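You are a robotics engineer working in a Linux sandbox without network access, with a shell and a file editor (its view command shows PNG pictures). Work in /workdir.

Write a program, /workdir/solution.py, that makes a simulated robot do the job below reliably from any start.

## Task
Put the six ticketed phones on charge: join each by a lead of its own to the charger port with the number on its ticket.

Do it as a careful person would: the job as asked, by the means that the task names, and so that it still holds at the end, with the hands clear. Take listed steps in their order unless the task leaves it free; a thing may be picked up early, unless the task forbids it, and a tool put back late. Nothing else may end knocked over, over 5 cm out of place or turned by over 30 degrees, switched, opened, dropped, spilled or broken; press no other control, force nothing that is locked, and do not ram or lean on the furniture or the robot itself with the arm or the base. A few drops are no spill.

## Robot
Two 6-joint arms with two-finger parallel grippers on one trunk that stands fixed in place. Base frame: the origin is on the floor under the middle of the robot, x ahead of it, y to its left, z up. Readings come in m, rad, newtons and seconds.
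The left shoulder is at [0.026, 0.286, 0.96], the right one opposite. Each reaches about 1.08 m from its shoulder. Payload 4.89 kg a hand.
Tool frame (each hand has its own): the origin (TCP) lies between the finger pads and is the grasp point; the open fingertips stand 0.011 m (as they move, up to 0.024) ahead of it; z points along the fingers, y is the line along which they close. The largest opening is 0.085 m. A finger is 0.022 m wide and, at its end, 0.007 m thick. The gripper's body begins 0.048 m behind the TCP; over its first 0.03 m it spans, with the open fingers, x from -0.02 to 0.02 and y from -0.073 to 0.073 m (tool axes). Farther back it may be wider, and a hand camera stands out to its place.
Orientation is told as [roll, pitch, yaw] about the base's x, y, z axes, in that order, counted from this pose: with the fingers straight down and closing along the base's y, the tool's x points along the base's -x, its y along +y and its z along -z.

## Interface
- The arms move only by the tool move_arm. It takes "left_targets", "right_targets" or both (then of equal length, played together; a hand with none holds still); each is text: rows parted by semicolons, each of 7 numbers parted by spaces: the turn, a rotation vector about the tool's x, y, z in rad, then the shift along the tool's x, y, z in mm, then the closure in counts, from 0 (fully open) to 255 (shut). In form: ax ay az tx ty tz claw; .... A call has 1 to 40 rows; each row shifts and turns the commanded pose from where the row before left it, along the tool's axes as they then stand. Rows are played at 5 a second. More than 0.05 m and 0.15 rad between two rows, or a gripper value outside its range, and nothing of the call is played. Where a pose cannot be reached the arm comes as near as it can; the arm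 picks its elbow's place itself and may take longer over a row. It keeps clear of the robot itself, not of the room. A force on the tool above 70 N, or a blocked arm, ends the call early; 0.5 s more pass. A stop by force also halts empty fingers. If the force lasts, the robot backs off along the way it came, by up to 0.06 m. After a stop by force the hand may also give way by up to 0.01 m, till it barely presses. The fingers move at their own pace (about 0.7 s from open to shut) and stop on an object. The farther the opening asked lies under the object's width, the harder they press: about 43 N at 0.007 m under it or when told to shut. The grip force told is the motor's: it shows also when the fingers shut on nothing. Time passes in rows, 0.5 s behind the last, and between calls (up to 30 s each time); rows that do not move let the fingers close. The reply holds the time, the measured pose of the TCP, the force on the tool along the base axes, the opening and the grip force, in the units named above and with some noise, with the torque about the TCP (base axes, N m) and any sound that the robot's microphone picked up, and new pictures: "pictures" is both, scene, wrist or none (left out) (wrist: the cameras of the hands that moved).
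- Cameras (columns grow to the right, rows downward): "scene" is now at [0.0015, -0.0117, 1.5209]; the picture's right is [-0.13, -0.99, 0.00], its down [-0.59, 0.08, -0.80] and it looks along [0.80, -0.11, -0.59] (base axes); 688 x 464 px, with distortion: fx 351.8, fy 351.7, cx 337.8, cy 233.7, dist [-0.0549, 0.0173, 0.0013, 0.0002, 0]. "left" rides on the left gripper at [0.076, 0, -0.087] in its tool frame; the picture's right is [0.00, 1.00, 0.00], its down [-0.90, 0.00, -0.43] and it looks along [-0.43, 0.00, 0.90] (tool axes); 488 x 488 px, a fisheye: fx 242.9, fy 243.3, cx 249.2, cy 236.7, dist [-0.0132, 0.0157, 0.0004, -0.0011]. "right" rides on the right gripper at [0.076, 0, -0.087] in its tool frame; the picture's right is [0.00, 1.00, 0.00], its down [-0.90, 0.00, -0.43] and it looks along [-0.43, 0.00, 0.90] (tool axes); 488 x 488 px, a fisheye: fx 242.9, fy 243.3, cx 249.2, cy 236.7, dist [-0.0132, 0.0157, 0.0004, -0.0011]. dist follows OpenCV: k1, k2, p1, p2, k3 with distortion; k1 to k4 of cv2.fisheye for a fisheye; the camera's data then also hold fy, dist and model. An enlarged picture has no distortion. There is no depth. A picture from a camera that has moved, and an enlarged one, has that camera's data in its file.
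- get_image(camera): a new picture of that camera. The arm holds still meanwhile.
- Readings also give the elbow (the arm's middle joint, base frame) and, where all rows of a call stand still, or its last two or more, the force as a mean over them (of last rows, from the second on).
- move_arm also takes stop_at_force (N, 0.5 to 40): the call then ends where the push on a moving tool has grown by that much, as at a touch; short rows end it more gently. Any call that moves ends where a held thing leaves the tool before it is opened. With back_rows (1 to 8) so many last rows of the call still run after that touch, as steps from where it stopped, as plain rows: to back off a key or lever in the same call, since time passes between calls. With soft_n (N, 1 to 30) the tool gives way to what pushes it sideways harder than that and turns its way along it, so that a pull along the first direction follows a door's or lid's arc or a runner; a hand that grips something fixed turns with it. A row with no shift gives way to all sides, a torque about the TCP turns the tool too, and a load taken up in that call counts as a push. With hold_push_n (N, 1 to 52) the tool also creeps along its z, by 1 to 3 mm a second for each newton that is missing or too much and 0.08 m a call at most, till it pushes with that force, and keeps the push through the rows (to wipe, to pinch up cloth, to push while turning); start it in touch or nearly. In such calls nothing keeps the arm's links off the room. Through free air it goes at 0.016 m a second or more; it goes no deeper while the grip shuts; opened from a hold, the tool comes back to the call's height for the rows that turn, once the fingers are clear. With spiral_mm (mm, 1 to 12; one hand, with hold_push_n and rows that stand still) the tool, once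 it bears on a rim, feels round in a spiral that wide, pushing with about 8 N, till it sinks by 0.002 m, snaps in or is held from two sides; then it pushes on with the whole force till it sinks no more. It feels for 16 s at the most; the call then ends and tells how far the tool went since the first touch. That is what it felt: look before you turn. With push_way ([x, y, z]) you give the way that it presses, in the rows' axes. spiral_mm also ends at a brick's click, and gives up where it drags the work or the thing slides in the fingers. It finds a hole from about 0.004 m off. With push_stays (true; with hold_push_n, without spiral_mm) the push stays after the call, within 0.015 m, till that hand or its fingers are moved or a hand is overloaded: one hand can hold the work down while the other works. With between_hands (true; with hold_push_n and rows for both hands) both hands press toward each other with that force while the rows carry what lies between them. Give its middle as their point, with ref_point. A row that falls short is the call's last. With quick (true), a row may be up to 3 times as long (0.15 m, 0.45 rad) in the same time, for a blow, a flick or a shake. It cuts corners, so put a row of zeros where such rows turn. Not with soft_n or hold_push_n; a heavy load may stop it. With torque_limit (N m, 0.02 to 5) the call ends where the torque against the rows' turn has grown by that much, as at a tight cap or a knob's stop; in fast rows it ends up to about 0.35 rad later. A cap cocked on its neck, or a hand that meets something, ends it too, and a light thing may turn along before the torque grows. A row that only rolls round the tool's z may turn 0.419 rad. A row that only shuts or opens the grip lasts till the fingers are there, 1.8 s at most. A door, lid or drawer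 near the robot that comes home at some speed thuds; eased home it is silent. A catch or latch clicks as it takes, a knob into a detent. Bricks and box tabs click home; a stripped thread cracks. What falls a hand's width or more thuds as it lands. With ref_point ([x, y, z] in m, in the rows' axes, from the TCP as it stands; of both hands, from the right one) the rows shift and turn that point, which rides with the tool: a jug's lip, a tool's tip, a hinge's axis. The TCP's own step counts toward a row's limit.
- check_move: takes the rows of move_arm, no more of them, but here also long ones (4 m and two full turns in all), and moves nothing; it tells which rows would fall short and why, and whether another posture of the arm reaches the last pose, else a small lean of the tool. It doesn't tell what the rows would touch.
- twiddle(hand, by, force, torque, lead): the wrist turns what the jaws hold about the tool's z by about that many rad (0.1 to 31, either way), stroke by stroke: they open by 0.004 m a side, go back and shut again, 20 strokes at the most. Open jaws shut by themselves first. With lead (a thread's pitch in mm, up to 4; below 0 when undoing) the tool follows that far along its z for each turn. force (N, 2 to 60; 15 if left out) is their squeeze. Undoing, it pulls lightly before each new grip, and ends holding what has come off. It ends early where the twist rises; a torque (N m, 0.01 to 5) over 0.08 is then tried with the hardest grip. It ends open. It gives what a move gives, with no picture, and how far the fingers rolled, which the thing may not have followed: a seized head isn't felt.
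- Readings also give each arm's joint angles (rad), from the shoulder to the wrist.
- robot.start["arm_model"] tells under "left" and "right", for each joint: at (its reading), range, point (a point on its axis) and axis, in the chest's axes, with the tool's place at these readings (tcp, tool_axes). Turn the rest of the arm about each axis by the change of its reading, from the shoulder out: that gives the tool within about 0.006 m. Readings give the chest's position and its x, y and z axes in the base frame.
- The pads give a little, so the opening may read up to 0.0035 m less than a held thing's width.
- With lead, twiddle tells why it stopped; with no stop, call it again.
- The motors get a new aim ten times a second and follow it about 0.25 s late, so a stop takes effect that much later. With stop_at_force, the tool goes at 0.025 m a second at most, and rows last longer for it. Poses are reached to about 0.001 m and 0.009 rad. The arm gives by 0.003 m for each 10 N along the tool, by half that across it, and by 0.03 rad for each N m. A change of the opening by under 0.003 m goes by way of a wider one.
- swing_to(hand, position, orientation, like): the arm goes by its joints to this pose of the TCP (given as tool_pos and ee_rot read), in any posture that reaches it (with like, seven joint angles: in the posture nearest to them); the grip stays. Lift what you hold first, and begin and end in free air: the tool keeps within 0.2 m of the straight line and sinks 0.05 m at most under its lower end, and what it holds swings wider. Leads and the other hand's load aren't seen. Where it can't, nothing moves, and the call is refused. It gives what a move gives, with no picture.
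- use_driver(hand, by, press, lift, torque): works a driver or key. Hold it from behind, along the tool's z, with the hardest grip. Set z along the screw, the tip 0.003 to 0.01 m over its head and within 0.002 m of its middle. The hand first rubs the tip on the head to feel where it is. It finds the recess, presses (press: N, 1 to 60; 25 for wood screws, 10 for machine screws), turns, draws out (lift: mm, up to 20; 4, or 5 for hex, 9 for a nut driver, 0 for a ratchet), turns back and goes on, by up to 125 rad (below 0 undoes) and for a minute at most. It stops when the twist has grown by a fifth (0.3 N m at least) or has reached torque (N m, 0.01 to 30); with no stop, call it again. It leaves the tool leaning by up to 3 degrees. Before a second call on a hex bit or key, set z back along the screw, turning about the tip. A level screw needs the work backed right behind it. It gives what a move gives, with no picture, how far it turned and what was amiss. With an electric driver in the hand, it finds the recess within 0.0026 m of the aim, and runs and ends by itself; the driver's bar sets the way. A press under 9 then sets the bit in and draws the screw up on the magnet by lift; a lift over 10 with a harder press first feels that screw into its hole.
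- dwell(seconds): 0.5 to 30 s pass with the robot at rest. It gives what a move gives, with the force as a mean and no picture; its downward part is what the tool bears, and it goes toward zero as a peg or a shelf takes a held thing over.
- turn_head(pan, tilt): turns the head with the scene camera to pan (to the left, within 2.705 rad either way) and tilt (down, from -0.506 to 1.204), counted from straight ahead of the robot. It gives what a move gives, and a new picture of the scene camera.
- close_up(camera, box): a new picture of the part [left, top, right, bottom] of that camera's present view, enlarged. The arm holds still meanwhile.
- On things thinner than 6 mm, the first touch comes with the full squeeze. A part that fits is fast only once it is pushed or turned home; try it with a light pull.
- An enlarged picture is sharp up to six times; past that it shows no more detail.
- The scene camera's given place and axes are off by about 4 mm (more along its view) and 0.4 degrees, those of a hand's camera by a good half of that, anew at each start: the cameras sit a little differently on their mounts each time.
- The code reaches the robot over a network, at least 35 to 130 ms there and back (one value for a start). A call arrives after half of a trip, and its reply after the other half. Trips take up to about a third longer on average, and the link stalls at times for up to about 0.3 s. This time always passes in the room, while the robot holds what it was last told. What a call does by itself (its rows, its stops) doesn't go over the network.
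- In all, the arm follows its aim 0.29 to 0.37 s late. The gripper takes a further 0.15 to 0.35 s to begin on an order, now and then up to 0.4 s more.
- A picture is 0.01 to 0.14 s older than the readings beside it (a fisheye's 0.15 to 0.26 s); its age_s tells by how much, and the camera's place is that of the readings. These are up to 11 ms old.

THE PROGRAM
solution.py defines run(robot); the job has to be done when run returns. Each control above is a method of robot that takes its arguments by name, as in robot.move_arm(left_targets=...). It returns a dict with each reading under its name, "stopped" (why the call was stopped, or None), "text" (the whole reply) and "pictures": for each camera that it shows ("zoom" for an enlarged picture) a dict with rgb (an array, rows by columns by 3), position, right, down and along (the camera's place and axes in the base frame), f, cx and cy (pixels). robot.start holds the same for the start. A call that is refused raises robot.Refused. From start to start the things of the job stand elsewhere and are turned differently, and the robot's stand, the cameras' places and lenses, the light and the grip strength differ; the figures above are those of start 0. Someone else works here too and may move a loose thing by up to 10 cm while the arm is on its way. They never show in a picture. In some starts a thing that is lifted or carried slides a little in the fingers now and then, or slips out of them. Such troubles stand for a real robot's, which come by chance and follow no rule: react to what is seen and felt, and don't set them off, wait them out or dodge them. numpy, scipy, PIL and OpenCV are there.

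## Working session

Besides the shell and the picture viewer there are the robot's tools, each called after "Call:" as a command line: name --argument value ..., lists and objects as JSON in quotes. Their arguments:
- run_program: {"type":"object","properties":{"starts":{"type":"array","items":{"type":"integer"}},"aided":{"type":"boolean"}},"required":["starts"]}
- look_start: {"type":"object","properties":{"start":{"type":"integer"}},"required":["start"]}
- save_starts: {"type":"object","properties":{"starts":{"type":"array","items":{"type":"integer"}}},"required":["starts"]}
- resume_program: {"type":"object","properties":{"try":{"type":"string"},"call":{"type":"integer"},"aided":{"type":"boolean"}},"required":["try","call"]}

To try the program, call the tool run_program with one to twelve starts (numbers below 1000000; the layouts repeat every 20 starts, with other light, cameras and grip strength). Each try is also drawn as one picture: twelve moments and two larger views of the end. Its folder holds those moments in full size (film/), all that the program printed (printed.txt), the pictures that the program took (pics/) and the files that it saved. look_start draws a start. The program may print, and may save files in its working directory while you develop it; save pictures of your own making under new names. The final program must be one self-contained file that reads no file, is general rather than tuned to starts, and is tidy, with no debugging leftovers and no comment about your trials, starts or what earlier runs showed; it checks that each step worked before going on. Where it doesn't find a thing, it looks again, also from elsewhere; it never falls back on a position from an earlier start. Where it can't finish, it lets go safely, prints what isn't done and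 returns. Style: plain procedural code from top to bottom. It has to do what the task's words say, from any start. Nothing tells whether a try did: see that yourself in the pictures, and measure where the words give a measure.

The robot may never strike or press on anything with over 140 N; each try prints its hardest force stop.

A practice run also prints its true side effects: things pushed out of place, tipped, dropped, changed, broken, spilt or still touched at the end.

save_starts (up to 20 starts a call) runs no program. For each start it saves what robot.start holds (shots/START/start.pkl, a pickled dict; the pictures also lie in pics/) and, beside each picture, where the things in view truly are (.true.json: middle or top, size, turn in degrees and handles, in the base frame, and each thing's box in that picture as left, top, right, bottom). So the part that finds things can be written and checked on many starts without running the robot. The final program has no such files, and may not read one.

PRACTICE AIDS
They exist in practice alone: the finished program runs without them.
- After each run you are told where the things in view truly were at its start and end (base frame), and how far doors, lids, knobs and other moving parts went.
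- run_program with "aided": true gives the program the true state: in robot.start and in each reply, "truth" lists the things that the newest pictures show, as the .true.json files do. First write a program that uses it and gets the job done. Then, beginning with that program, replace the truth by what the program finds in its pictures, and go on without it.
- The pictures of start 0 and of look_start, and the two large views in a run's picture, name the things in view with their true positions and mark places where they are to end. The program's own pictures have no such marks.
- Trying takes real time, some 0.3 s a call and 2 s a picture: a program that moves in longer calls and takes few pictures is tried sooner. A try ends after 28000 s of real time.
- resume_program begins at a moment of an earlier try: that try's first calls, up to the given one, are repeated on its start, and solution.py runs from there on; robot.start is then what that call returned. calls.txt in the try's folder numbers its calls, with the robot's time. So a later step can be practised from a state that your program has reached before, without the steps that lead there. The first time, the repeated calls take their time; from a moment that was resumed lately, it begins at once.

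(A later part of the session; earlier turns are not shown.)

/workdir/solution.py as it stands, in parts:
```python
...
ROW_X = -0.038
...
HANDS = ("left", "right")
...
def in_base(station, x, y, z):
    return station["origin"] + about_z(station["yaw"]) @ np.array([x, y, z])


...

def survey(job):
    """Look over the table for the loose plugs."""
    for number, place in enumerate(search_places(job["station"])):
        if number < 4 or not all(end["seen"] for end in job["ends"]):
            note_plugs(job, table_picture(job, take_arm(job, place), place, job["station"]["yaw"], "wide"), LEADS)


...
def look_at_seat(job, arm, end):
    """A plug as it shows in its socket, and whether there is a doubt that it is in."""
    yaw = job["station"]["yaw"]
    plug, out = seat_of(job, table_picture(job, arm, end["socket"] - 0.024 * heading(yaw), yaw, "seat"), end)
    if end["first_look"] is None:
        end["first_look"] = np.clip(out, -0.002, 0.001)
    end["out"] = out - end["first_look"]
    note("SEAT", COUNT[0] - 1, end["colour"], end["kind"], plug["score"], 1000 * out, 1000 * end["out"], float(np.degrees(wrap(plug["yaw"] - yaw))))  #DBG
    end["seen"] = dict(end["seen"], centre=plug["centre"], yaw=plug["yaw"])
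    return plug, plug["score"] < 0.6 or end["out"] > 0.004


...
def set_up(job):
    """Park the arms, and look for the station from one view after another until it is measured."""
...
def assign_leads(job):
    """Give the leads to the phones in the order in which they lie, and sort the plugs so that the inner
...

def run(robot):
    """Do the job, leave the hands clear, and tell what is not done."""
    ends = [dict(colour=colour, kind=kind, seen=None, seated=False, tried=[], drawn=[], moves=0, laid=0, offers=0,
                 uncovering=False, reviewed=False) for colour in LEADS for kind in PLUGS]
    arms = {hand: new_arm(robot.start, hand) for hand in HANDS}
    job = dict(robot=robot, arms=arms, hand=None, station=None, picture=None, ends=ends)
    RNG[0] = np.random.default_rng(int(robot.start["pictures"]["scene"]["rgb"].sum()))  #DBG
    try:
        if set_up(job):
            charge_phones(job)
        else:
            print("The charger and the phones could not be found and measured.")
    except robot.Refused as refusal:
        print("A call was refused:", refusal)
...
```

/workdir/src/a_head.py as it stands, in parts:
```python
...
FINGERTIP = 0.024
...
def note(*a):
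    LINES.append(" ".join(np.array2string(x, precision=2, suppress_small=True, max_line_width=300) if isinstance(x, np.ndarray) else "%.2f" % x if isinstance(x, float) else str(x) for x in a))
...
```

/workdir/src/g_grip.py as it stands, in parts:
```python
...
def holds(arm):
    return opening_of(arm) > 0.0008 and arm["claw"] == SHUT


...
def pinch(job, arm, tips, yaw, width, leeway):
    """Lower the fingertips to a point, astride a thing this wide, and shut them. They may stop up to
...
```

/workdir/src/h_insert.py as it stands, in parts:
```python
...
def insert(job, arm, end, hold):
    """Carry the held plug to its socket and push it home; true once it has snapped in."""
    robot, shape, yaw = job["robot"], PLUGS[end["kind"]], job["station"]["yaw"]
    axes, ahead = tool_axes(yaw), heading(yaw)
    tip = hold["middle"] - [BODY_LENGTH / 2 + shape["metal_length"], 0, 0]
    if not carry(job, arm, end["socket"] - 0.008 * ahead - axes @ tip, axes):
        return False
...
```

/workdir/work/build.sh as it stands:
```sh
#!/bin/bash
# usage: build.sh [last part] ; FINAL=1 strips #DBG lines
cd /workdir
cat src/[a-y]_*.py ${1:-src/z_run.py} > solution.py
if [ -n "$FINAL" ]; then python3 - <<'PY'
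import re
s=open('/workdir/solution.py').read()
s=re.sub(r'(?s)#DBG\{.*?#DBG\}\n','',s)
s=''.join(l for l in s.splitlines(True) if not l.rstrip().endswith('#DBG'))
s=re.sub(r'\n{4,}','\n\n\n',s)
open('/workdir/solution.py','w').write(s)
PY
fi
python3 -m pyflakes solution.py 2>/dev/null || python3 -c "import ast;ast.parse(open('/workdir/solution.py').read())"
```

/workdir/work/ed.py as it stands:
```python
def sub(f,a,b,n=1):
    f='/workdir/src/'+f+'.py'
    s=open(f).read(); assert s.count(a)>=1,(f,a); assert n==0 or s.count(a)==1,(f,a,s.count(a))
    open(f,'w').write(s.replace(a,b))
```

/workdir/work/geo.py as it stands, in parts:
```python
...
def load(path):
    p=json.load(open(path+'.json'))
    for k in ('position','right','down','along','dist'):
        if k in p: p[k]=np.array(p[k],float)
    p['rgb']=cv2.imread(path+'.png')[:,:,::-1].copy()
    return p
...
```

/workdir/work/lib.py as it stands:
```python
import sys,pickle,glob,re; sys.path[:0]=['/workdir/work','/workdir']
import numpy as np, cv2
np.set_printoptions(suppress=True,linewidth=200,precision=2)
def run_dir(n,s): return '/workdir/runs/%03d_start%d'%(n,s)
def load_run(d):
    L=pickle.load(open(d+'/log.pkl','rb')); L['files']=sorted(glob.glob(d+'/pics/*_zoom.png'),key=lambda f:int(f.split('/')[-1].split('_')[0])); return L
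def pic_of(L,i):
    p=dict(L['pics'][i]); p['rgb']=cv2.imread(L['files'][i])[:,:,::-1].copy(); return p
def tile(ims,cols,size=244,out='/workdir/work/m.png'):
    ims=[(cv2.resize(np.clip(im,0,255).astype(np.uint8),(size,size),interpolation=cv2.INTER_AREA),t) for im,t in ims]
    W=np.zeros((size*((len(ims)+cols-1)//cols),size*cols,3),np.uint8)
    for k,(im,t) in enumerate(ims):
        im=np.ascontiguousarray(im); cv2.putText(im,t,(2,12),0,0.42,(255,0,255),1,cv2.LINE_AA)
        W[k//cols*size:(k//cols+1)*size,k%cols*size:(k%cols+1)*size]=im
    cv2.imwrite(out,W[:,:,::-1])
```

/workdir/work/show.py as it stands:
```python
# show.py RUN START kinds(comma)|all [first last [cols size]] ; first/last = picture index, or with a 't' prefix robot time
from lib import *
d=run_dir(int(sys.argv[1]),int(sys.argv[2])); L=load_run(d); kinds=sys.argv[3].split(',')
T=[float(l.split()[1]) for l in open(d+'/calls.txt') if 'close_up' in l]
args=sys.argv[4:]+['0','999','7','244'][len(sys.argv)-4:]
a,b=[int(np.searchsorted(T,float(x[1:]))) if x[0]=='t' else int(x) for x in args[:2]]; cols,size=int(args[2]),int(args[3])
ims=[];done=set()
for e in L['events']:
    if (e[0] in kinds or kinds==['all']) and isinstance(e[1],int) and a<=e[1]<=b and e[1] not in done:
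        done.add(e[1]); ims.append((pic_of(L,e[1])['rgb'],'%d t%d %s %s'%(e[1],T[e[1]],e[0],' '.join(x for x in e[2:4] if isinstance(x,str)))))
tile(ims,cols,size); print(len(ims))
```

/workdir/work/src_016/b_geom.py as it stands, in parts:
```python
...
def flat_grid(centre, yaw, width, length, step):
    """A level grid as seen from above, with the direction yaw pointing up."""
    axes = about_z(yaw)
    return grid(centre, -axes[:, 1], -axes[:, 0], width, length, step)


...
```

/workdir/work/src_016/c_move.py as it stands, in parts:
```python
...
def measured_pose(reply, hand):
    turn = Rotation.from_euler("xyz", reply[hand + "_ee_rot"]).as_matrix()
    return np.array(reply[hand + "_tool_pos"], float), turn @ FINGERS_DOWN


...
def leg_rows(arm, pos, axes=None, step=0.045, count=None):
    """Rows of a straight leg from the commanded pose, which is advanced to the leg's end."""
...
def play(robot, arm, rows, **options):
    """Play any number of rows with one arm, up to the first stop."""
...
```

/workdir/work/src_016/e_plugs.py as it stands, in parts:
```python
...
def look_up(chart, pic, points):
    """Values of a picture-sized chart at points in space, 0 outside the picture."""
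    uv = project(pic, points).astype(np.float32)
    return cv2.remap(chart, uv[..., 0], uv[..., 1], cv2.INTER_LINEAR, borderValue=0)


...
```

View /workdir/work/m.png

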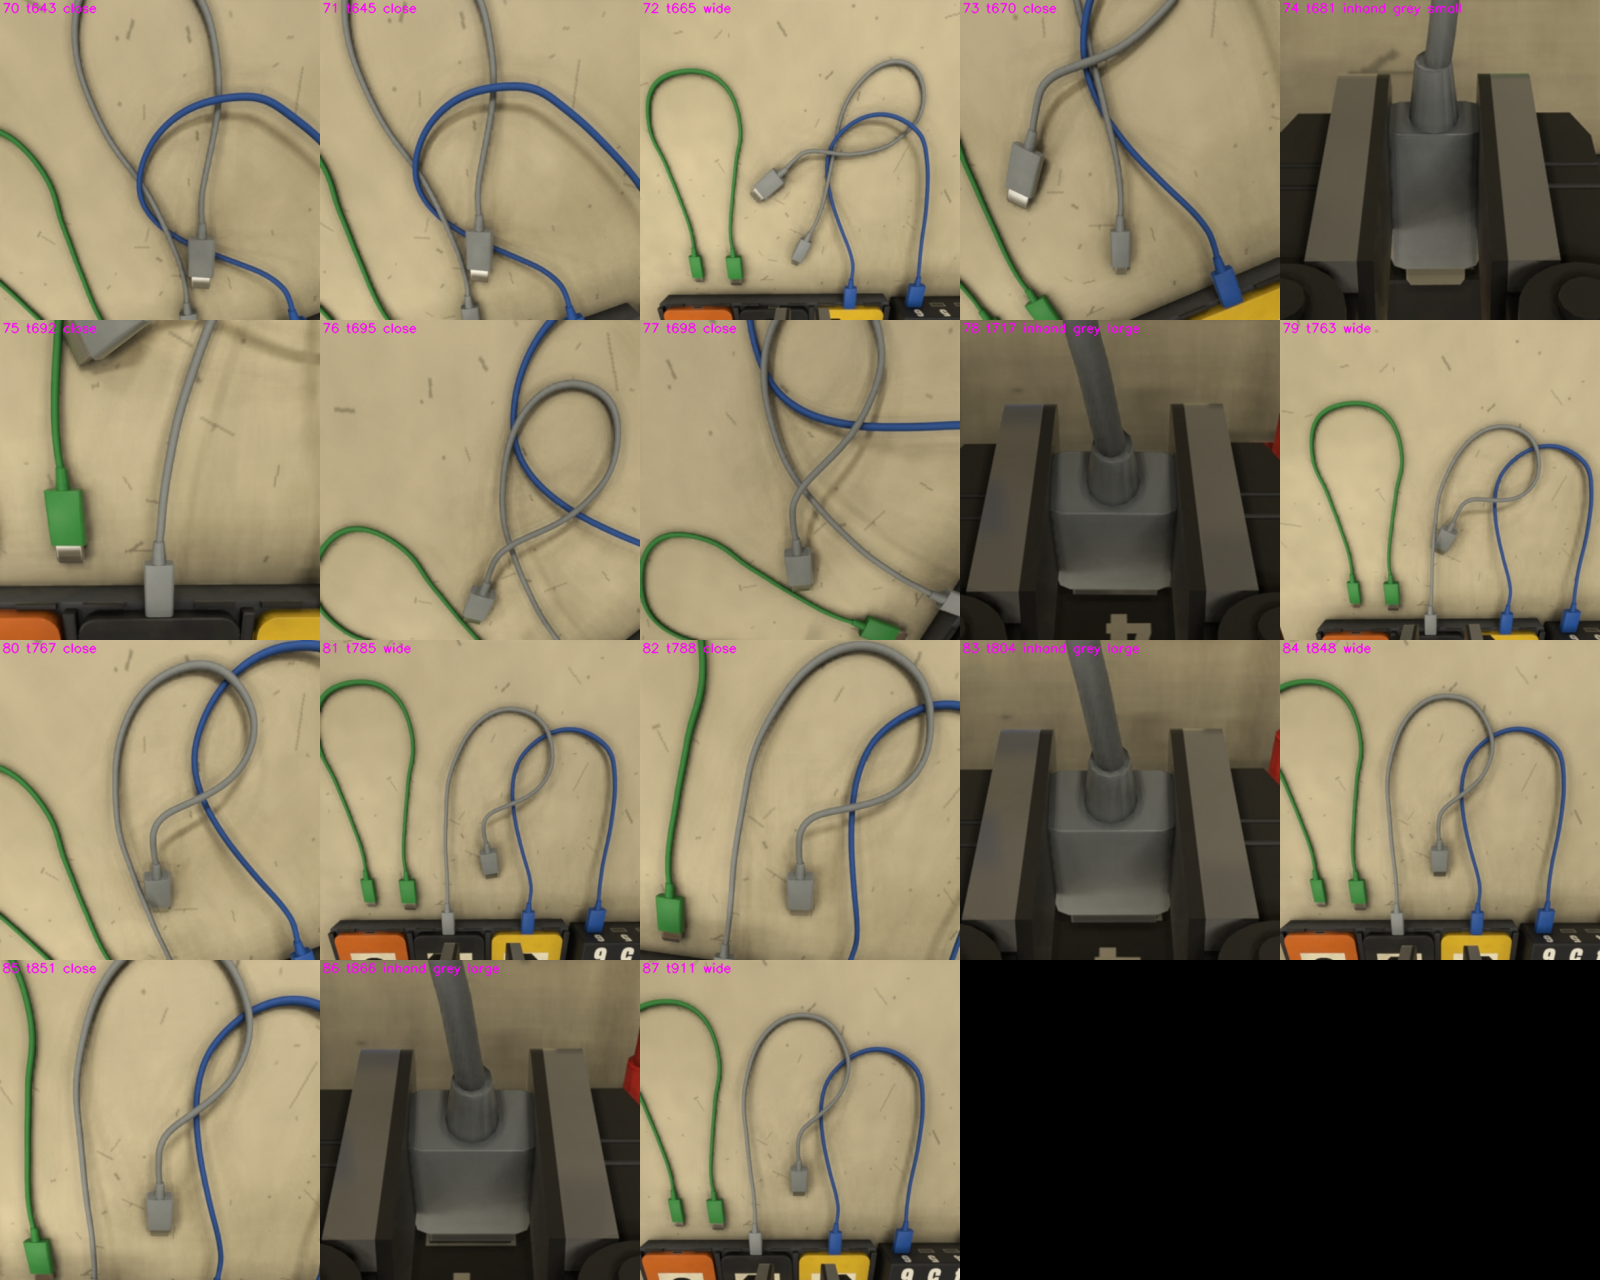

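```bash
cd /workdir && python3 work/show.py 16 168 all t835 t1030 6 260; awk '$1=="mv"{t=$3} (t>843 && t<858) || (t>975 && t<1022) {print $0}' runs/016_start168/log.txt | cut -c1-190
```

```text
24
  mv l 844.80 [-0.27  0.17  0.71] [ 2.   -7.    0.24] [-0.7, -0.4, -1.0] 13.10 c13.0 g0.1  
  mv l 846.20 [-1.57  1.17  1.01] [ 1.75 -6.12  0.21] [-0.3, 0.4, -1.1] 13.10 c13.0 g0.2  
  mv l 847.70 [-1.07  0.17  2.31] [ 1.53 -5.36  0.18] [0.9, 0.4, 0.8] 13.10 c13.0 g0.0  
  mv l 848.60 [-1.9   0.69  1.76] [ 1.34 -4.69  0.16] [0.7, 0.6, 0.9] 13.10 c13.0 g0.1  
pinch [-1.17  0.57  0.21]
  mv l 849.90 [-1.76  0.4   1.64] [ 3.18 -4.1   2.15] [-0.3, -1.1, 1.3] 4.60 c0.0 g22.4  
opening 4.60 22.40
  mv l 853.80 [5.26 0.41 5.54] [ 0.77 -3.59 -0.13] [-1.1, -0.5, 0.8] 0.00 c0.0 g19.5 stopped in row 17 (left hand): the held thing left the tool; the commanded pose is now the 
  mv l 855.20 [-0.1  0.   0.1] [-0.  0.  0.] [0.6, -0.5, 0.9] 16.20 c16.0 g0.1  
  mv l 856.30 [-0.45  0.1   0.01] [-0.  0.  0.] [0.2, -0.3, -0.1] 16.20 c16.0 g0.1  
  mv l 975.40 [ 1.24 -0.22 -0.9 ] [-3.    2.01 -3.76] [0.3, -0.2, -0.3] 16.30 c16.3 g0.0  
SEAT 108 red small 0.49 -3.37 -2.70 14.51
PHONE red 16.00
  mv l 977.30 [ 0.43 -0.72 -2.19] [-3.    2.01 -3.76] [0.0, 0.3, 0.2] 41.00 c40.0 g0.2  
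  mv l 979.30 [-0.37  0.08  0.31] [-1.62  1.75 -3.29] [0.3, -0.5, 1.3] 41.00 c40.0 g0.2  
  mv l 981.80 [-1.27  0.32  0.11] [-2.42  3.54 -2.88] [-2.4, 0.1, 1.4] 41.00 c40.0 g0.4  
  mv l 982.70 [-0.51  0.17 -0.11] [-2.12  1.09 -2.52] [0.6, -0.4, 0.1] 40.50 c40.0 g0.0  
  mv l 984.40 [ 0.34  0.68 -0.4 ] [-3.    2.01 -3.76] [0.0, -0.8, 0.8] 40.80 c40.0 g0.1  
SEAT 109 red small 0.97 1.39 2.07 19.86
  mv l 986.00 [0.72 0.85 0.11] [-4.   -2.01  3.9 ] [-0.7, 0.4, 0.4] 12.30 c13.0 g0.1  
  mv l 987.40 [0.52 0.45 0.41] [-2.5   0.24  6.41] [0.7, 0.3, -0.5] 12.30 c13.0 g0.1  
  mv l 988.90 [ 0.82 -0.25  0.41] [-2.19  0.21  5.61] [0.0, 0.6, 0.7] 12.30 c13.0 g0.0  
pinch [ 0.82 -0.25  0.41]
  mv l 990.20 [ 0.52 -0.22  0.55] [-1.91  0.19  2.91] [-0.5, -0.1, 1.0] 4.80 c0.0 g21.6  
opening 4.80 21.60
  mv l 992.00 [-0.07 -4.83  0.99] [   4.22    3.77 -111.77] [-0.8, 0.4, 2.4] 0.10 c0.0 g15.2 stopped in row 7 (left hand): the held thing left the tool; the commanded pose is now the  
  mv l 994.50 [ 4.1  0.4 -3.8] [-1.97 23.99 -2.07] [-17.2, -0.4, 0.6] 0.10 c0.0 g15.1  
  mv l 995.40 [-2.91 -0.52 -3.06] [ 0.01 15.   -1.06] [-11.2, -2.5, 0.5] 0.10 c0.0 g15.6  
  mv l 997.70 [-2.28 -0.59 -1.6 ] [ 0.01 13.25 -0.8 ] [-0.6, -0.2, 0.3] 15.80 c16.3 g0.1  
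  mv l 998.60 [ 2.77  0.62 -0.18] [ 1.   -8.4  -0.56] [-0.1, -0.2, 0.2] 15.80 c16.3 g0.4  
  mv l 999.50 [ 2.01  0.41 -0.05] [ 0.83 -7.   -0.47] [-0.8, -0.3, 0.3] 15.80 c16.3 g0.4  
  mv l 1000.60 [ 1.92  0.25 -0.79] [ 0.72 -6.   -0.4 ] [0.5, -0.1, 0.5] 15.80 c16.3 g0.1  
  mv l 1001.90 [ 2.24 -1.12 -0.6 ] [-5.    0.   -1.77] [0.5, 0.5, -0.1] 15.80 c16.3 g0.1  
SEAT 110 red small 0.98 2.22 2.89 11.46
  mv l 1003.80 [ 2.04 -0.97  1.11] [-4.    0.01 -2.77] [-0.5, 0.6, 0.7] 12.60 c13.0 g0.0  
  mv l 1005.30 [ 1.64 -0.07  1.01] [-3.5  -2.   -2.42] [-0.6, 0.4, 0.7] 12.60 c13.0 g0.0  
  mv l 1006.80 [1.04 0.03 0.61] [-3.06 -1.75 -2.12] [0.6, 0.2, 0.4] 12.60 c13.0 g0.0  
pinch [1.04 0.03 0.61]
  mv l 1008.30 [ 0.71 -0.07  0.73] [-2.68  0.47 -1.85] [-0.6, -0.1, 0.3] 4.90 c0.0 g21.7  
opening 4.90 21.70
  mv l 1009.70 [ 0.71 -0.43  1.14] [  2.    -0.02 -22.77] [-0.7, 0.1, 1.1] 0.00 c0.0 g15.0 stopped in row 3 (left hand): the held thing left the tool; the commanded pose is now the  
  mv l 1012.20 [ 6.11 -0.5  -2.06] [  0.32  26.   -24.76] [-18.8, 0.2, 0.8] 0.00 c0.0 g15.1  
  mv l 1013.10 [-3.59 -0.69 -1.46] [  0.26  21.   -24.76] [-12.6, 0.4, -0.1] 0.00 c0.0 g15.1  
  mv l 1015.90 [-2.99 -0.72 -0.7 ] [  0.2   15.75 -18.57] [-0.6, -0.9, 0.2] 16.10 c16.3 g0.3  
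  mv l 1016.80 [ 2.2  -0.58  1.04] [  0.03  -4.4  -14.86] [-0.2, 0.2, -0.6] 16.10 c16.3 g0.0  
  mv l 1017.70 [ 1.94 -0.48  0.97] [  0.02  -3.67 -12.38] [-0.7, -0.3, 0.5] 16.10 c16.3 g0.2  
  mv l 1018.90 [1.66 0.78 0.31] [  0.02  -3.14 -10.61] [0.1, -1.3, -0.7] 16.10 c16.3 g0.0  
  mv l 1020.20 [1.34 0.98 0.5 ] [-0.02 -5.   -6.77] [0.7, 0.3, 0.3] 16.10 c16.3 g0.0  
SEAT 111 red small 0.98 2.70 3.38 6.88
  mv l 1021.90 [-0.82  1.68  0.5 ] [-0.02 -5.   -6.77] [-0.4, 0.5, 0.1] 16.10 c16.3 g0.0  
SEAT 112 white small 0.92 0.04 0.02 0.76
```

View /workdir/work/m.png

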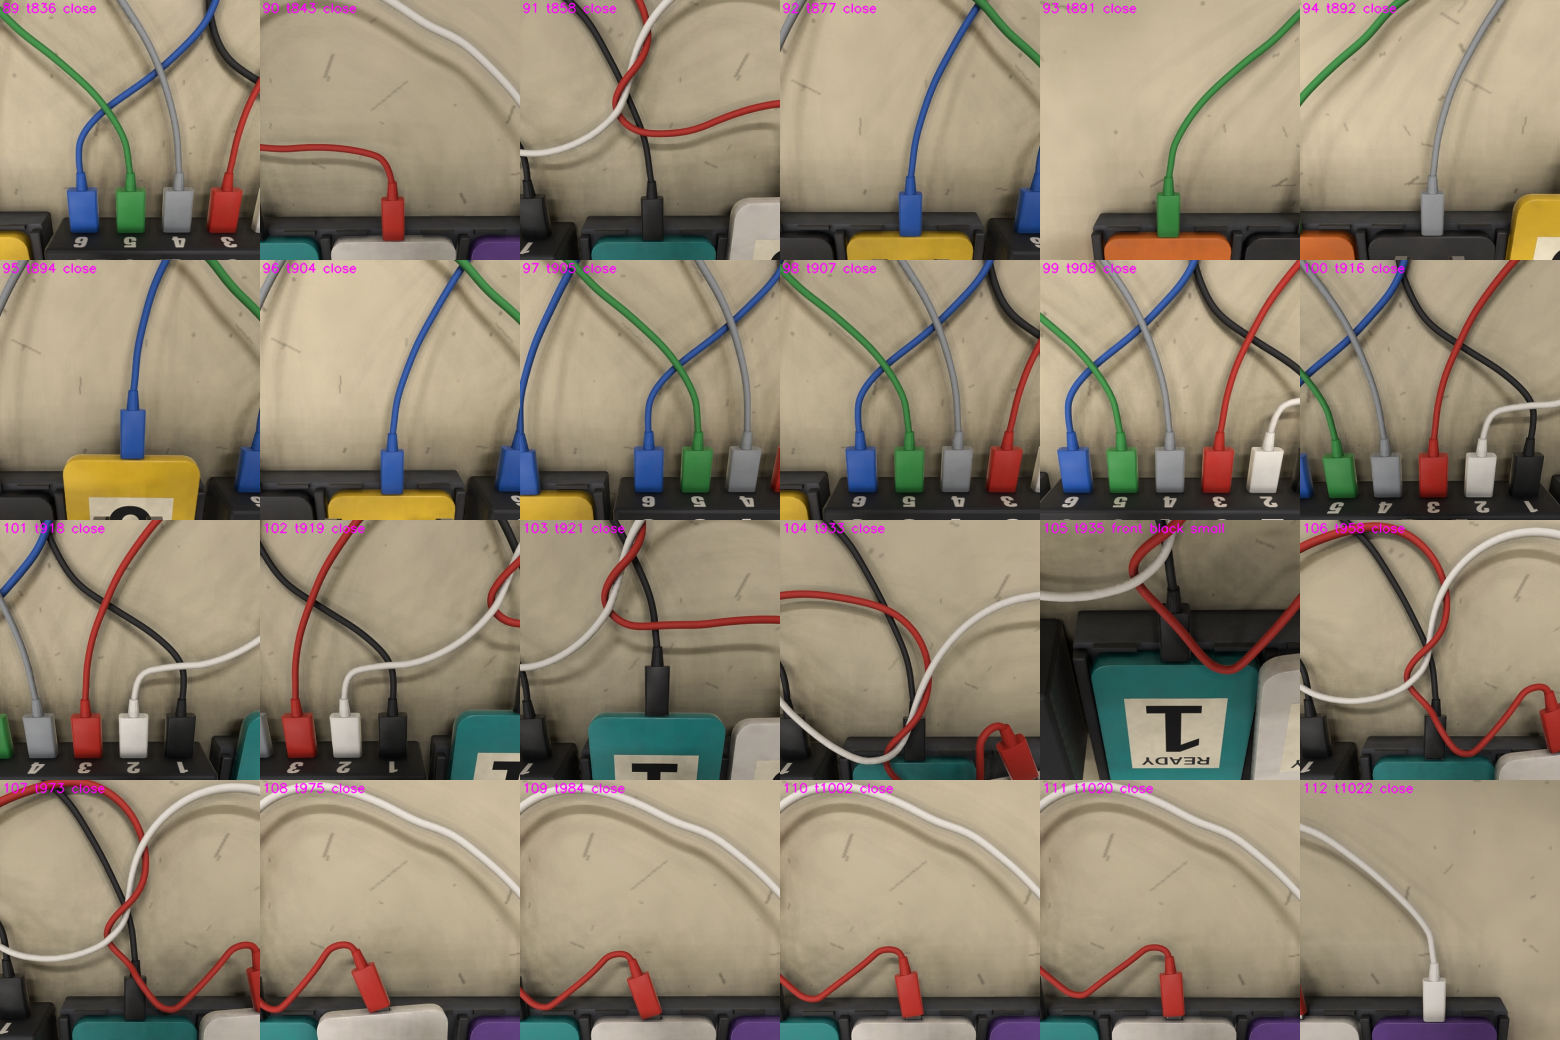

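```bash
cd /workdir && awk '$1=="mv"{t=$3} t<760 && ($1=="GRIP"||$1=="NEWSPOT"||$1=="UNCOVER"||$1=="DRAW"){print t, $0}' runs/016_start184/log.txt | cut -c1-110; python3 work/show.py 16 184 wide t0 t760 6 260
```

```text
77.60 GRIP white small left [-160.61  236.58] 0.00 s-5 l1 t1 c0 cov0
105.10 GRIP red small left [-47.17 225.03] -0.74 s-5 l1 t1 c0 cov0
128.20 GRIP black small left [-118.83   77.18] 0.46 s-5 l1 t1 c0 cov0
154.40 GRIP black large left [-87.62  25.88] -0.13 s-5 l3 t1 c0 cov0
184.20 GRIP green large right [-142.92 -254.17] 0.52 s-5 l3 t1 c0 cov0
210.60 GRIP green small right [-108.55 -304.98] 0.34 s-5 l1 t1 c0 cov0
235.20 GRIP grey large right [ -47.75 -146.53] 0.00 s-5 l3 t1 c0 cov0
257.80 GRIP blue small right [ -76.39 -102.89] -0.19 s-5 l1 t1 c0 cov0
282.20 GRIP blue large right [-65.24 -44.82] -0.12 s-5 l3 t1 c0 cov0
311.40 GRIP red large left [-67.8 165.4] -0.59 s-5 l3 t1 c0 cov0
335.60 GRIP white small left [-43.25 265.63] 0.13 s-5 l1 t1 c0 cov0
360.20 GRIP white large left [-147.8   167.33] -0.74 s-6 l3 t1 c0 cov0
387.00 GRIP black small left [-37.9  128.65] -0.04 s-5 l1 t1 c0 cov0
409.70 GRIP black large left [-37.47  91.94] 0.07 s-5 l3 t1 c0 cov0
440.00 GRIP blue small right [ -38.08 -134.55] -0.07 s-5 l1 t1 c0 cov0
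463.10 GRIP blue large right [-38.01 -92.67] -0.13 s-5 l3 t1 c0 cov0
494.40 GRIP red small left [-36.2  213.33] -0.74 s-5 l1 t1 c0 cov0
518.80 GRIP red large left [-44.11 174.33] -0.43 s-5 l3 t1 c0 cov0
553.30 GRIP grey small right [ -46.85 -206.82] 0.00 s-5 l1 t1 c0 cov0
578.70 GRIP grey large right [ -37.5  -167.98] -0.13 s-5 l3 t1 c0 cov0
624.20 GRIP white small left [-76.22 248.58] 0.97 s-35 l0 t0 c53 cov0
649.20 GRIP white large left [-61.04 257.29] 1.30 s-5 l3 t1 c0 cov0
671.70 NEWSPOT white large [-46.  267.7   0. ]
671.70 GRIP white large left [-25.36 237.06] 0.54 s-68 l0 t0 c44 cov0
690.70 NEWSPOT white large [-46.  267.7   0. ]
690.70 GRIP white large left [-25.31 237.1 ] 0.54 s-77 l0 t0 c48 cov0
718.80 GRIP white small left [-74.64 304.59] 1.33 s-5 l1 t1 c0 cov0
742.70 GRIP white large left [-38.13 279.22] 0.44 s-5 l3 t1 c0 cov0
22
```

View /workdir/work/m.png

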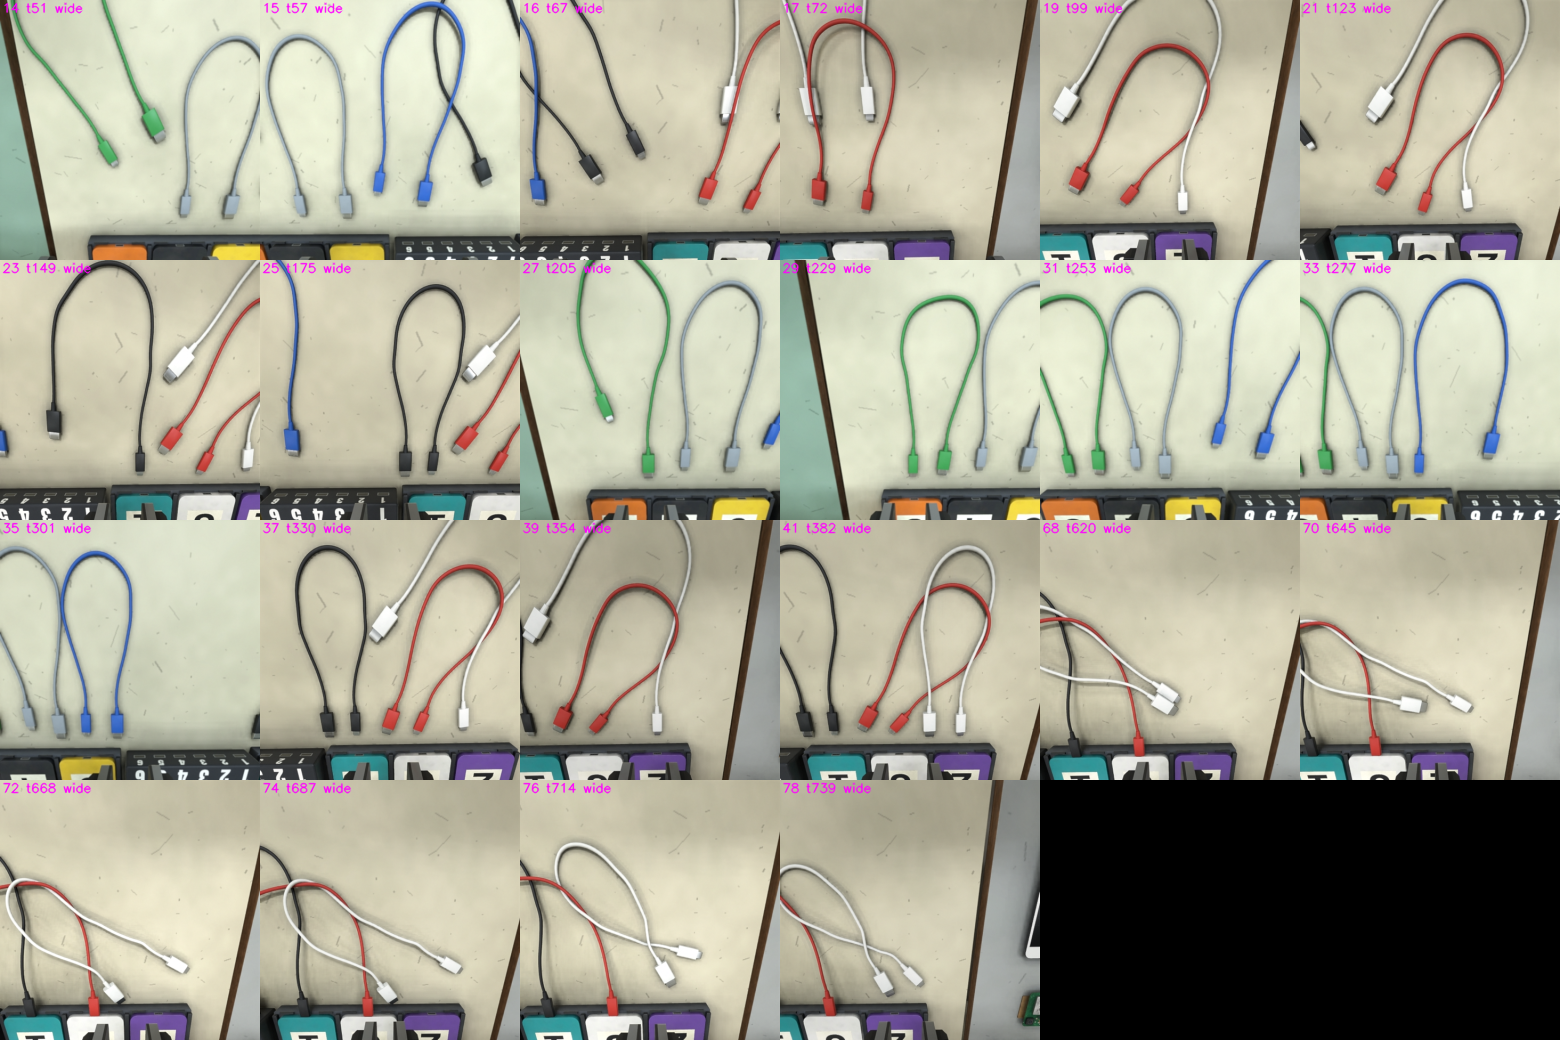

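```bash
cd /workdir/work && python3 - <<'EOF'
from ed import sub
sub('h_insert','''    points = flat_grid(end["socket"] - 0.04 * ahead + [0, 0, 0.0045], yaw, 0.05, 0.08, 0.002)
    filled = np.flatnonzero(look_up(pic["maps"]["any"], pic, points).mean(1) > 0.75)
    out = max(0.016, 0.002 * filled.max(initial=0))
''','''    points = flat_grid(end["socket"] - 0.046 * ahead + [0, 0, 0.0045], yaw, 0.06, 0.06, 0.002)
    flanks = np.delete(look_up(pic["maps"]["any"], pic, points), slice(7, -7), 1)
    out = 0.016 + 0.002 * np.cumprod(flanks.mean(1) > 0.45).sum()
''')
sub('g_grip','''def grasp(job, arm, plug):
''','''def pinch_flat(job, arm, tips, yaw, width):
    """Pinch over a plug whose cable may hold its rear up, and draw it down flat; true if it was caught."""
    if not pinch(job, arm, tips + [0, 0, 0.008], yaw, width, 0.002):
        return False
    for _ in range(2):
        high = measured_pose(arm["reply"], arm["hand"])[0][2] - FINGERTIP - tips[2]
        if play(job["robot"], arm, leg_rows(arm, arm["pos"] - [0, 0, high], step=0.001), stop_at_force=15)["stopped"]:
            break
    note("FLAT", 1000 * (measured_pose(arm["reply"], arm["hand"])[0][2] - FINGERTIP - tips[2]))  #DBG
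    return holds(arm)


def grasp(job, arm, plug, flatten):
''')
sub('g_grip','''    if not pinch(job, arm, tips, yaw, grip["width"], height - grip["lift"] - 0.0008):
        return None
''','''    if not (flatten and pinch_flat(job, arm, tips, yaw, grip["width"])
            or pinch(job, arm, tips, yaw, grip["width"], height - grip["lift"] - 0.0008)):
        return None
''')
sub('g_grip','''    hold = grasp(job, arm, plug)
''','''    hold = grasp(job, arm, plug, end["failed"] and grip["true"])
    end["failed"] &= not grip["true"]
''')
sub('h_insert','''        play(robot, arm, leg_rows(arm, back, step=0.005))
    return False
''','''        play(robot, arm, leg_rows(arm, back, step=0.005))
    end["failed"] = True
    return False
''')
sub('z_run','uncovering=False, reviewed=False)','uncovering=False, reviewed=False, failed=False)')
sub('a_head','[None], True','[None], False')
EOF
cd ..; grep -n " 78[5-9]\.\| 79[0-2]\." runs/016_start152/calls.txt | cut -c1-150; head -3 runs/016_start152/calls.txt | cut -c1-200; python3 - <<'EOF'
import pickle
L=pickle.load(open('/workdir/runs/016_start152/log.pkl','rb'))
print(L['job'].keys()); 
for e in L['job']['ends']: print(e['colour'],e['kind'],e['seated'],e['moves'],e['offers'],e.get('hand'))
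print(L['pics'][82].keys())
EOF
```

```text
432:432 785.4 s move_arm
433:433 785.5 s close_up
434:434 788.9 s move_arm
435:435 788.9 s close_up
436:436 790.7 s move_arm
437:437 792.9 s move_arm
1 2.4 s move_arm
2 3.5 s turn_head
3 3.6 s close_up
dict_keys(['hand', 'station', 'ends', 'pulled'])
black small True 2.0 1 left
black large True 2.0 1 left
blue small True 2.0 1 right
blue large True 3.0 1 right
red small True 2.0 1 left
red large True 2.0 1 left
grey small True 3.0 1 right
grey large False 18.0 14 None
white small True 2.0 1 left
white large True 2.0 1 left
green small True 2.0 1 right
green large True 2.0 1 right
dict_keys(['position', 'right', 'down', 'along', 'f', 'cx', 'cy', 'age_s', 'index', 'tool_pos', 'tool_axes'])
```

```bash
cd /workdir/work && cat > mkresume.py <<'EOF'
# mkresume.py RUN START TIME [python snippet run before the loop]: builds a test solution.py that goes on from that moment
from lib import *
import base64,subprocess
run,start,T=int(sys.argv[1]),int(sys.argv[2]),float(sys.argv[3]); extra=sys.argv[4] if len(sys.argv)>4 else 'pass'
d=run_dir(run,start); L=load_run(d); job=L['job']
t=0; seated={}; hand=None
for l in open(d+'/log.txt'):
    if l.startswith('  mv'):
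        t=float(l.split()[2])
        if t<=T: hand={'l':'left','r':'right'}[l.split()[1]]
    if l.startswith('fit'): fit=np.array([float(x) for x in re.findall(r'-?\d+\.?\d*',l.split('rms')[0])])/1000
    if t<=T and l.startswith('SEAT'): seated[tuple(l.split()[2:4])]=hand
    if t<=T and l.startswith('GRIP'): seated.pop(tuple(l.split()[1:3]),None)
calls=[l.split() for l in open(d+'/calls.txt')]
call=max(int(c[0]) for c in calls if float(c[1])<=T)
npic=sum(c[3]=='close_up' for c in calls[:call])
ends=[]
for e in job['ends']:
    k=(e['colour'],e['kind']); s=[ev[4] for ev in L['events'] if ev[0]=='seen' and ev[1]<npic and tuple(ev[2:4])==k]
    y=float((e['socket']-job['station']['origin'])[1])
    ends.append(dict(colour=k[0],kind=k[1],seen=s[-1] if s else None,seated=k in seated,hand=seated.get(k),socket=e['socket'],turn=e['turn'],ticket=e['ticket'],first_look=e.get('first_look',0),out=0,pops=0))
data=base64.b64encode(pickle.dumps(dict(station=job['station'],ends=ends,errors=fit[4:].reshape(2,6),hand=hand))).decode()
subprocess.run(['/workdir/work/build.sh'])
s=open('/workdir/solution.py').read()
s=s.replace('''    survey(job)
    assign_leads(job)
    checked''','''    checked''')
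s=s.replace('def run(robot):','def run0(robot):').replace('        if set_up(job):\n','        if resume(job):\n')
s+='''
def resume(job):
    import pickle,base64
    D=pickle.loads(base64.b64decode(%r))
    job["station"],job["hand"]=D["station"],D["hand"]
    for h,e in zip(HANDS,D["errors"]): job["arms"][h]["mount_error"]=e
    for end in job["ends"]:
        end.update([e for e in D["ends"] if (e["colour"],e["kind"])==(end["colour"],end["kind"])][0])
        y=-end["turn"][1]; end["row"]=in_base(job["station"],ROW_X,y-(np.copysign(0.04,y) if end["kind"]=="large" else 0),0)
    job["ends"].sort(key=lambda end:end["turn"])
    E={(e["colour"],e["kind"]):e for e in job["ends"]}
    %s
    return True
class Proxy:
    def __init__(s,r,start): s.r,s.start=r,start
    def __getattr__(s,k): return getattr(s.r,k)
def run(robot):
    P={}
    for c in ("scene","left","right"):
        r=robot.get_image(camera=c); P.update(r["pictures"])
    run0(Proxy(robot,dict(r,pictures=P,arm_model={"left":{"point":[[0.026,0.286,0]]},"right":{"point":[[0.026,-0.286,0]]}})))
'''%(data,extra)
open('/workdir/solution.py','w').write(s); print('call',call,'seated',list(seated),hand)
EOF
python3 -c "
import pickle; s=pickle.load(open('/workdir/shots/12/start.pkl','rb')); print(s['arm_model']['left']['point'][0], s['arm_model']['right']['point'][0])"
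python3 mkresume.py 16 152 785.6 'E["grey","large"]["failed"]=True; E["grey","large"]["laid"]=3'
```

```text
[0.06, 0.42, 0.0] [0.06, -0.42, 0.0]
call 433 seated [('black', 'small'), ('black', 'large'), ('blue', 'small'), ('blue', 'large'), ('red', 'small'), ('red', 'large'), ('grey', 'small')] right
```

```bash
cd /workdir/work && sed -i 's/\[\[0.026,0.286,0\]\]/[[0.06,0.42,0]]/; s/\[\[0.026,-0.286,0\]\]/[[0.06,-0.42,0]]/' mkresume.py && python3 mkresume.py 16 152 785.6 'E["grey","large"]["failed"]=True; E["grey","large"]["laid"]=3'
```

```text
call 433 seated [('black', 'small'), ('black', 'large'), ('blue', 'small'), ('blue', 'large'), ('red', 'small'), ('red', 'large'), ('grey', 'small')] right
```

Call:
resume_program --try "016_start152" --call 433

```text
start 152: the program crashed; ended at 775 s after 3 calls; force stops 0; side effects: none; picture: runs/017_start152/film.png
truly, at the start (base frame, m): white charging lead middle [0.516, 0.345, 0.742]; large white plug middle [0.612, 0.3, 0.744], turned -99.0 degrees; small white plug middle [0.619, 0.359, 0.743], turned -99.0 degrees; red charging lead middle [0.49, 0.178, 0.742]; large red plug middle [0.588, 0.139, 0.744], turned -95.0 degrees; small red plug middle [0.592, 0.198, 0.743], turned -95.0 degrees; black charging lead middle [0.509, 0.054, 0.742]; large black plug middle [0.61, 0.025, 0.744], turned -89.0 degrees; small black plug middle [0.609, 0.085, 0.743], turned -90.0 degrees; blue charging lead middle [0.519, -0.072, 0.745]; large blue plug middle [0.607, -0.015, 0.744], turned -75.0 degrees; small blue plug middle [0.622, -0.073, 0.743], turned -75.0 degrees; grey charging lead middle [0.448, -0.085, 0.742]; large grey plug middle [0.543, -0.041, 0.744], turned -82.0 degrees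; small grey plug middle [0.551, -0.1, 0.743], turned -82.0 degrees; green charging lead middle [0.52, -0.228, 0.742]
truly, at the end (base frame, m): white charging lead middle [0.525, 0.293, 0.742]; large white plug middle [0.626, 0.269, 0.744], turned -94.0 degrees; small white plug middle [0.624, 0.309, 0.743], turned -91.0 degrees; red charging lead middle [0.562, 0.129, 0.754]; large red plug middle [0.653, 0.028, 0.762], turned -90.0 degrees; small red plug middle [0.653, 0.228, 0.764], turned -90.0 degrees; black charging lead middle [0.553, 0.118, 0.751]; large black plug middle [0.653, 0.08, 0.762], turned -90.0 degrees; small black plug middle [0.653, 0.149, 0.764], turned -90.0 degrees; blue charging lead middle [0.547, -0.158, 0.744]; large blue plug middle [0.623, -0.081, 0.744], turned -62.0 degrees; small blue plug middle [0.629, -0.117, 0.744], turned -47.0 degrees; grey charging lead middle [0.506, -0.18, 0.743]; large grey plug middle [0.572, -0.183, 0.748], turned -119.0 degrees; small grey plug middle [0.628, -0.199, 0.744], turned -89.0 degrees; green charging lead middle [0.526, -0.259, 0.742]
Traceback (most recent call last):
  File "solution.py", line 1567, in run
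    run0(Proxy(robot,dict(r,pictures=P,arm_model={"left":{"point":[[0.06,0.42,0]]},"right":{"point":[[0.06,-0.42,0]]}})))
    ~~~~^^^^^^^^^^^^^^^^^^^^^^^^^^^^^^^^^^^^^^^^^^^^^^^^^^^^^^^^^^^^^^^^^^^^^^^^^^^^^^^^^^^^^^^^^^^^^^^^^^^^^^^^^^^^^^^^^
  File "solution.py", line 1527, in run0
    arms = {hand: new_arm(robot.start, hand) for hand in HANDS}
                  ~~~~~~~^^^^^^^^^^^^^^^^^^^
  File "solution.py", line 200, in new_arm
    pos, axes = measured_pose(start, hand)
                ~~~~~~~~~~~~~^^^^^^^^^^^^^
  File "solution.py", line 194, in measured_pose
    turn = Rotation.from_euler("xyz", reply[hand + "_ee_rot"]).as_matrix()
                                      ~~~~~^^^^^^^^^^^^^^^^^^
KeyError: 'left_ee_rot'
```

```bash
cd /workdir/work && sed -i 's/run0(Proxy(robot,dict(r,pictures=P/run0(Proxy(robot,dict(robot.dwell(seconds=0.5),pictures=P/' mkresume.py && python3 mkresume.py 16 152 785.6 'E["grey","large"]["failed"]=True; [e.update(seated=False) for e in job["ends"] if e["colour"] in ("blue","grey")]; survey(job)'
```

```text
call 433 seated [('black', 'small'), ('black', 'large'), ('blue', 'small'), ('blue', 'large'), ('red', 'small'), ('red', 'large'), ('grey', 'small')] right
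```

Call:
resume_program --try "016_start152" --call 433

```text
start 152: the program ran to its end; ended at 1122 s after 219 calls; force stops 0; side effects: none; picture: runs/018_start152/film.png
truly, at the start (base frame, m): white charging lead middle [0.516, 0.345, 0.742]; large white plug middle [0.612, 0.3, 0.744], turned -99.0 degrees; small white plug middle [0.619, 0.359, 0.743], turned -99.0 degrees; red charging lead middle [0.49, 0.178, 0.742]; large red plug middle [0.588, 0.139, 0.744], turned -95.0 degrees; small red plug middle [0.592, 0.198, 0.743], turned -95.0 degrees; black charging lead middle [0.509, 0.054, 0.742]; large black plug middle [0.61, 0.025, 0.744], turned -89.0 degrees; small black plug middle [0.609, 0.085, 0.743], turned -90.0 degrees; blue charging lead middle [0.519, -0.072, 0.745]; large blue plug middle [0.607, -0.015, 0.744], turned -75.0 degrees; small blue plug middle [0.622, -0.073, 0.743], turned -75.0 degrees; grey charging lead middle [0.448, -0.085, 0.742]; large grey plug middle [0.543, -0.041, 0.744], turned -82.0 degrees; small grey plug middle [0.551, -0.1, 0.743], turned -82.0 degrees; green charging lead middle [0.52, -0.228, 0.742]
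truly, at the end (base frame, m): white charging lead middle [0.574, 0.181, 0.756]; large white plug middle [0.653, 0.054, 0.762], turned -90.0 degrees; small white plug middle [0.653, 0.308, 0.764], turned -90.0 degrees; red charging lead middle [0.563, 0.129, 0.753]; large red plug middle [0.653, 0.028, 0.762], turned -90.0 degrees; small red plug middle [0.653, 0.228, 0.764], turned -90.0 degrees; black charging lead middle [0.554, 0.117, 0.75]; large black plug middle [0.653, 0.08, 0.762], turned -90.0 degrees; small black plug middle [0.653, 0.149, 0.764], turned -90.0 degrees; blue charging lead middle [0.555, -0.092, 0.751]; large blue plug middle [0.653, -0.05, 0.762], turned -90.0 degrees; small blue plug middle [0.653, -0.118, 0.764], turned -90.0 degrees; grey charging lead middle [0.563, -0.098, 0.753]; large grey plug middle [0.653, 0.002, 0.762], turned -90.0 degrees; small grey plug middle [0.653, -0.198, 0.764], turned -90.0 degrees; green charging lead middle [0.574, -0.152, 0.756]
```

```bash
cd /workdir; awk '$1=="mv"{t=$3} t<1010 && $1!="mv" && $1!="PICK"{print t, $0}' runs/018_start152/log.txt | cut -c1-120 | head -50; python3 - <<'EOF'
import sys; sys.path.insert(0,'work')
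from lib import *
L=load_run(run_dir(18,152))
print(len(L['files']), max(L['pics']))
ims=[(pic_of(L,e[1])['rgb'],'%d %s'%(e[1],e[0])) for e in L['events'] if e[0] in('wide','close','inhand') and e[1]<22]
tile(ims,8,200)
EOF
```

```text
801.80 GRIP grey large right [ -92.17 -198.83] -0.50 s-19 l1 t0 c19 cov0
808.60 pinch [ 1.28 -1.25  0.29]
810.20 opening 16.10 42.70
827.40 GRIP blue small right [ -34.05 -129.29] 0.71 s-5 l1 t1 c0 cov0
833.10 pinch [-0.22  0.43 -0.11]
834.40 opening 12.40 42.30
839.30 gap [12.21  0.28 -0.13]
843.40 gap [-2.26 -0.04  2.28]
848.50 SEAT 8 blue small 0.95 -0.50 0.00 0.00
850.90 GRIP blue large right [-43.86 -96.28] 0.44 s-5 l3 t1 c0 cov0
856.10 pinch [1.77 0.12 0.79]
857.50 opening 16.00 42.60
862.50 gap [14.5  -0.53 -1.3 ]
866.70 gap [-0.55 -0.01 -0.54]
871.80 SEAT 11 blue large 0.96 0.18 0.00 0.00
873.90 GRIP grey small right [ -36.93 -202.98] -0.31 s-5 l1 t1 c0 cov0
880.60 pinch [1.3  0.44 2.59]
881.90 opening 12.30 43.10
896.60 NEWSPOT grey large [ -38.  -161.5    0. ]
896.60 GRIP grey large right [ -55.94 -191.62] -0.70 s-25 l1 t0 c22 cov0
902.70 pinch [ 0.91  0.76 -0.11]
904.20 opening 5.70 39.70
919.60 GRIP grey small right [ -48.55 -212.26] -0.56 s-5 l1 t1 c0 cov0
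925.60 pinch [ 0.26 -0.01 -0.01]
927.10 opening 12.60 42.60
932.60 gap [13.34  0.08 -0.24]
936.70 gap [-2.53 -0.15  0.33]
941.80 SEAT 18 grey small 0.86 -0.35 0.00 0.00
943.60 GRIP grey large right [ -36.17 -184.26] -0.58 s-5 l3 t1 c0 cov0
949.50 pinch [0.2  0.61 0.09]
951.40 opening 16.10 42.50
955.70 FLAT 1.69
967.90 gap [15.84 -0.2  -1.04]
972.00 gap [ 0.05  0.03 -0.55]
977.10 SEAT 21 grey large 0.91 0.25 0.00 -0.76
983.50 GRIP white small left [-38.44 294.4 ] -0.01 s-5 l1 t1 c0 cov0
989.10 pinch [-2.24 -0.68  0.49]
990.60 opening 12.20 42.80
994.60 gap [14.04  0.36 -0.05]
998.60 gap [-3.08  0.28  0.87]
1003.80 SEAT 24 white small 0.88 -0.50 0.00 0.00
1005.30 GRIP white large left [-38.11 252.6 ] 0.05 s-5 l3 t1 c0 cov0
47 45
```

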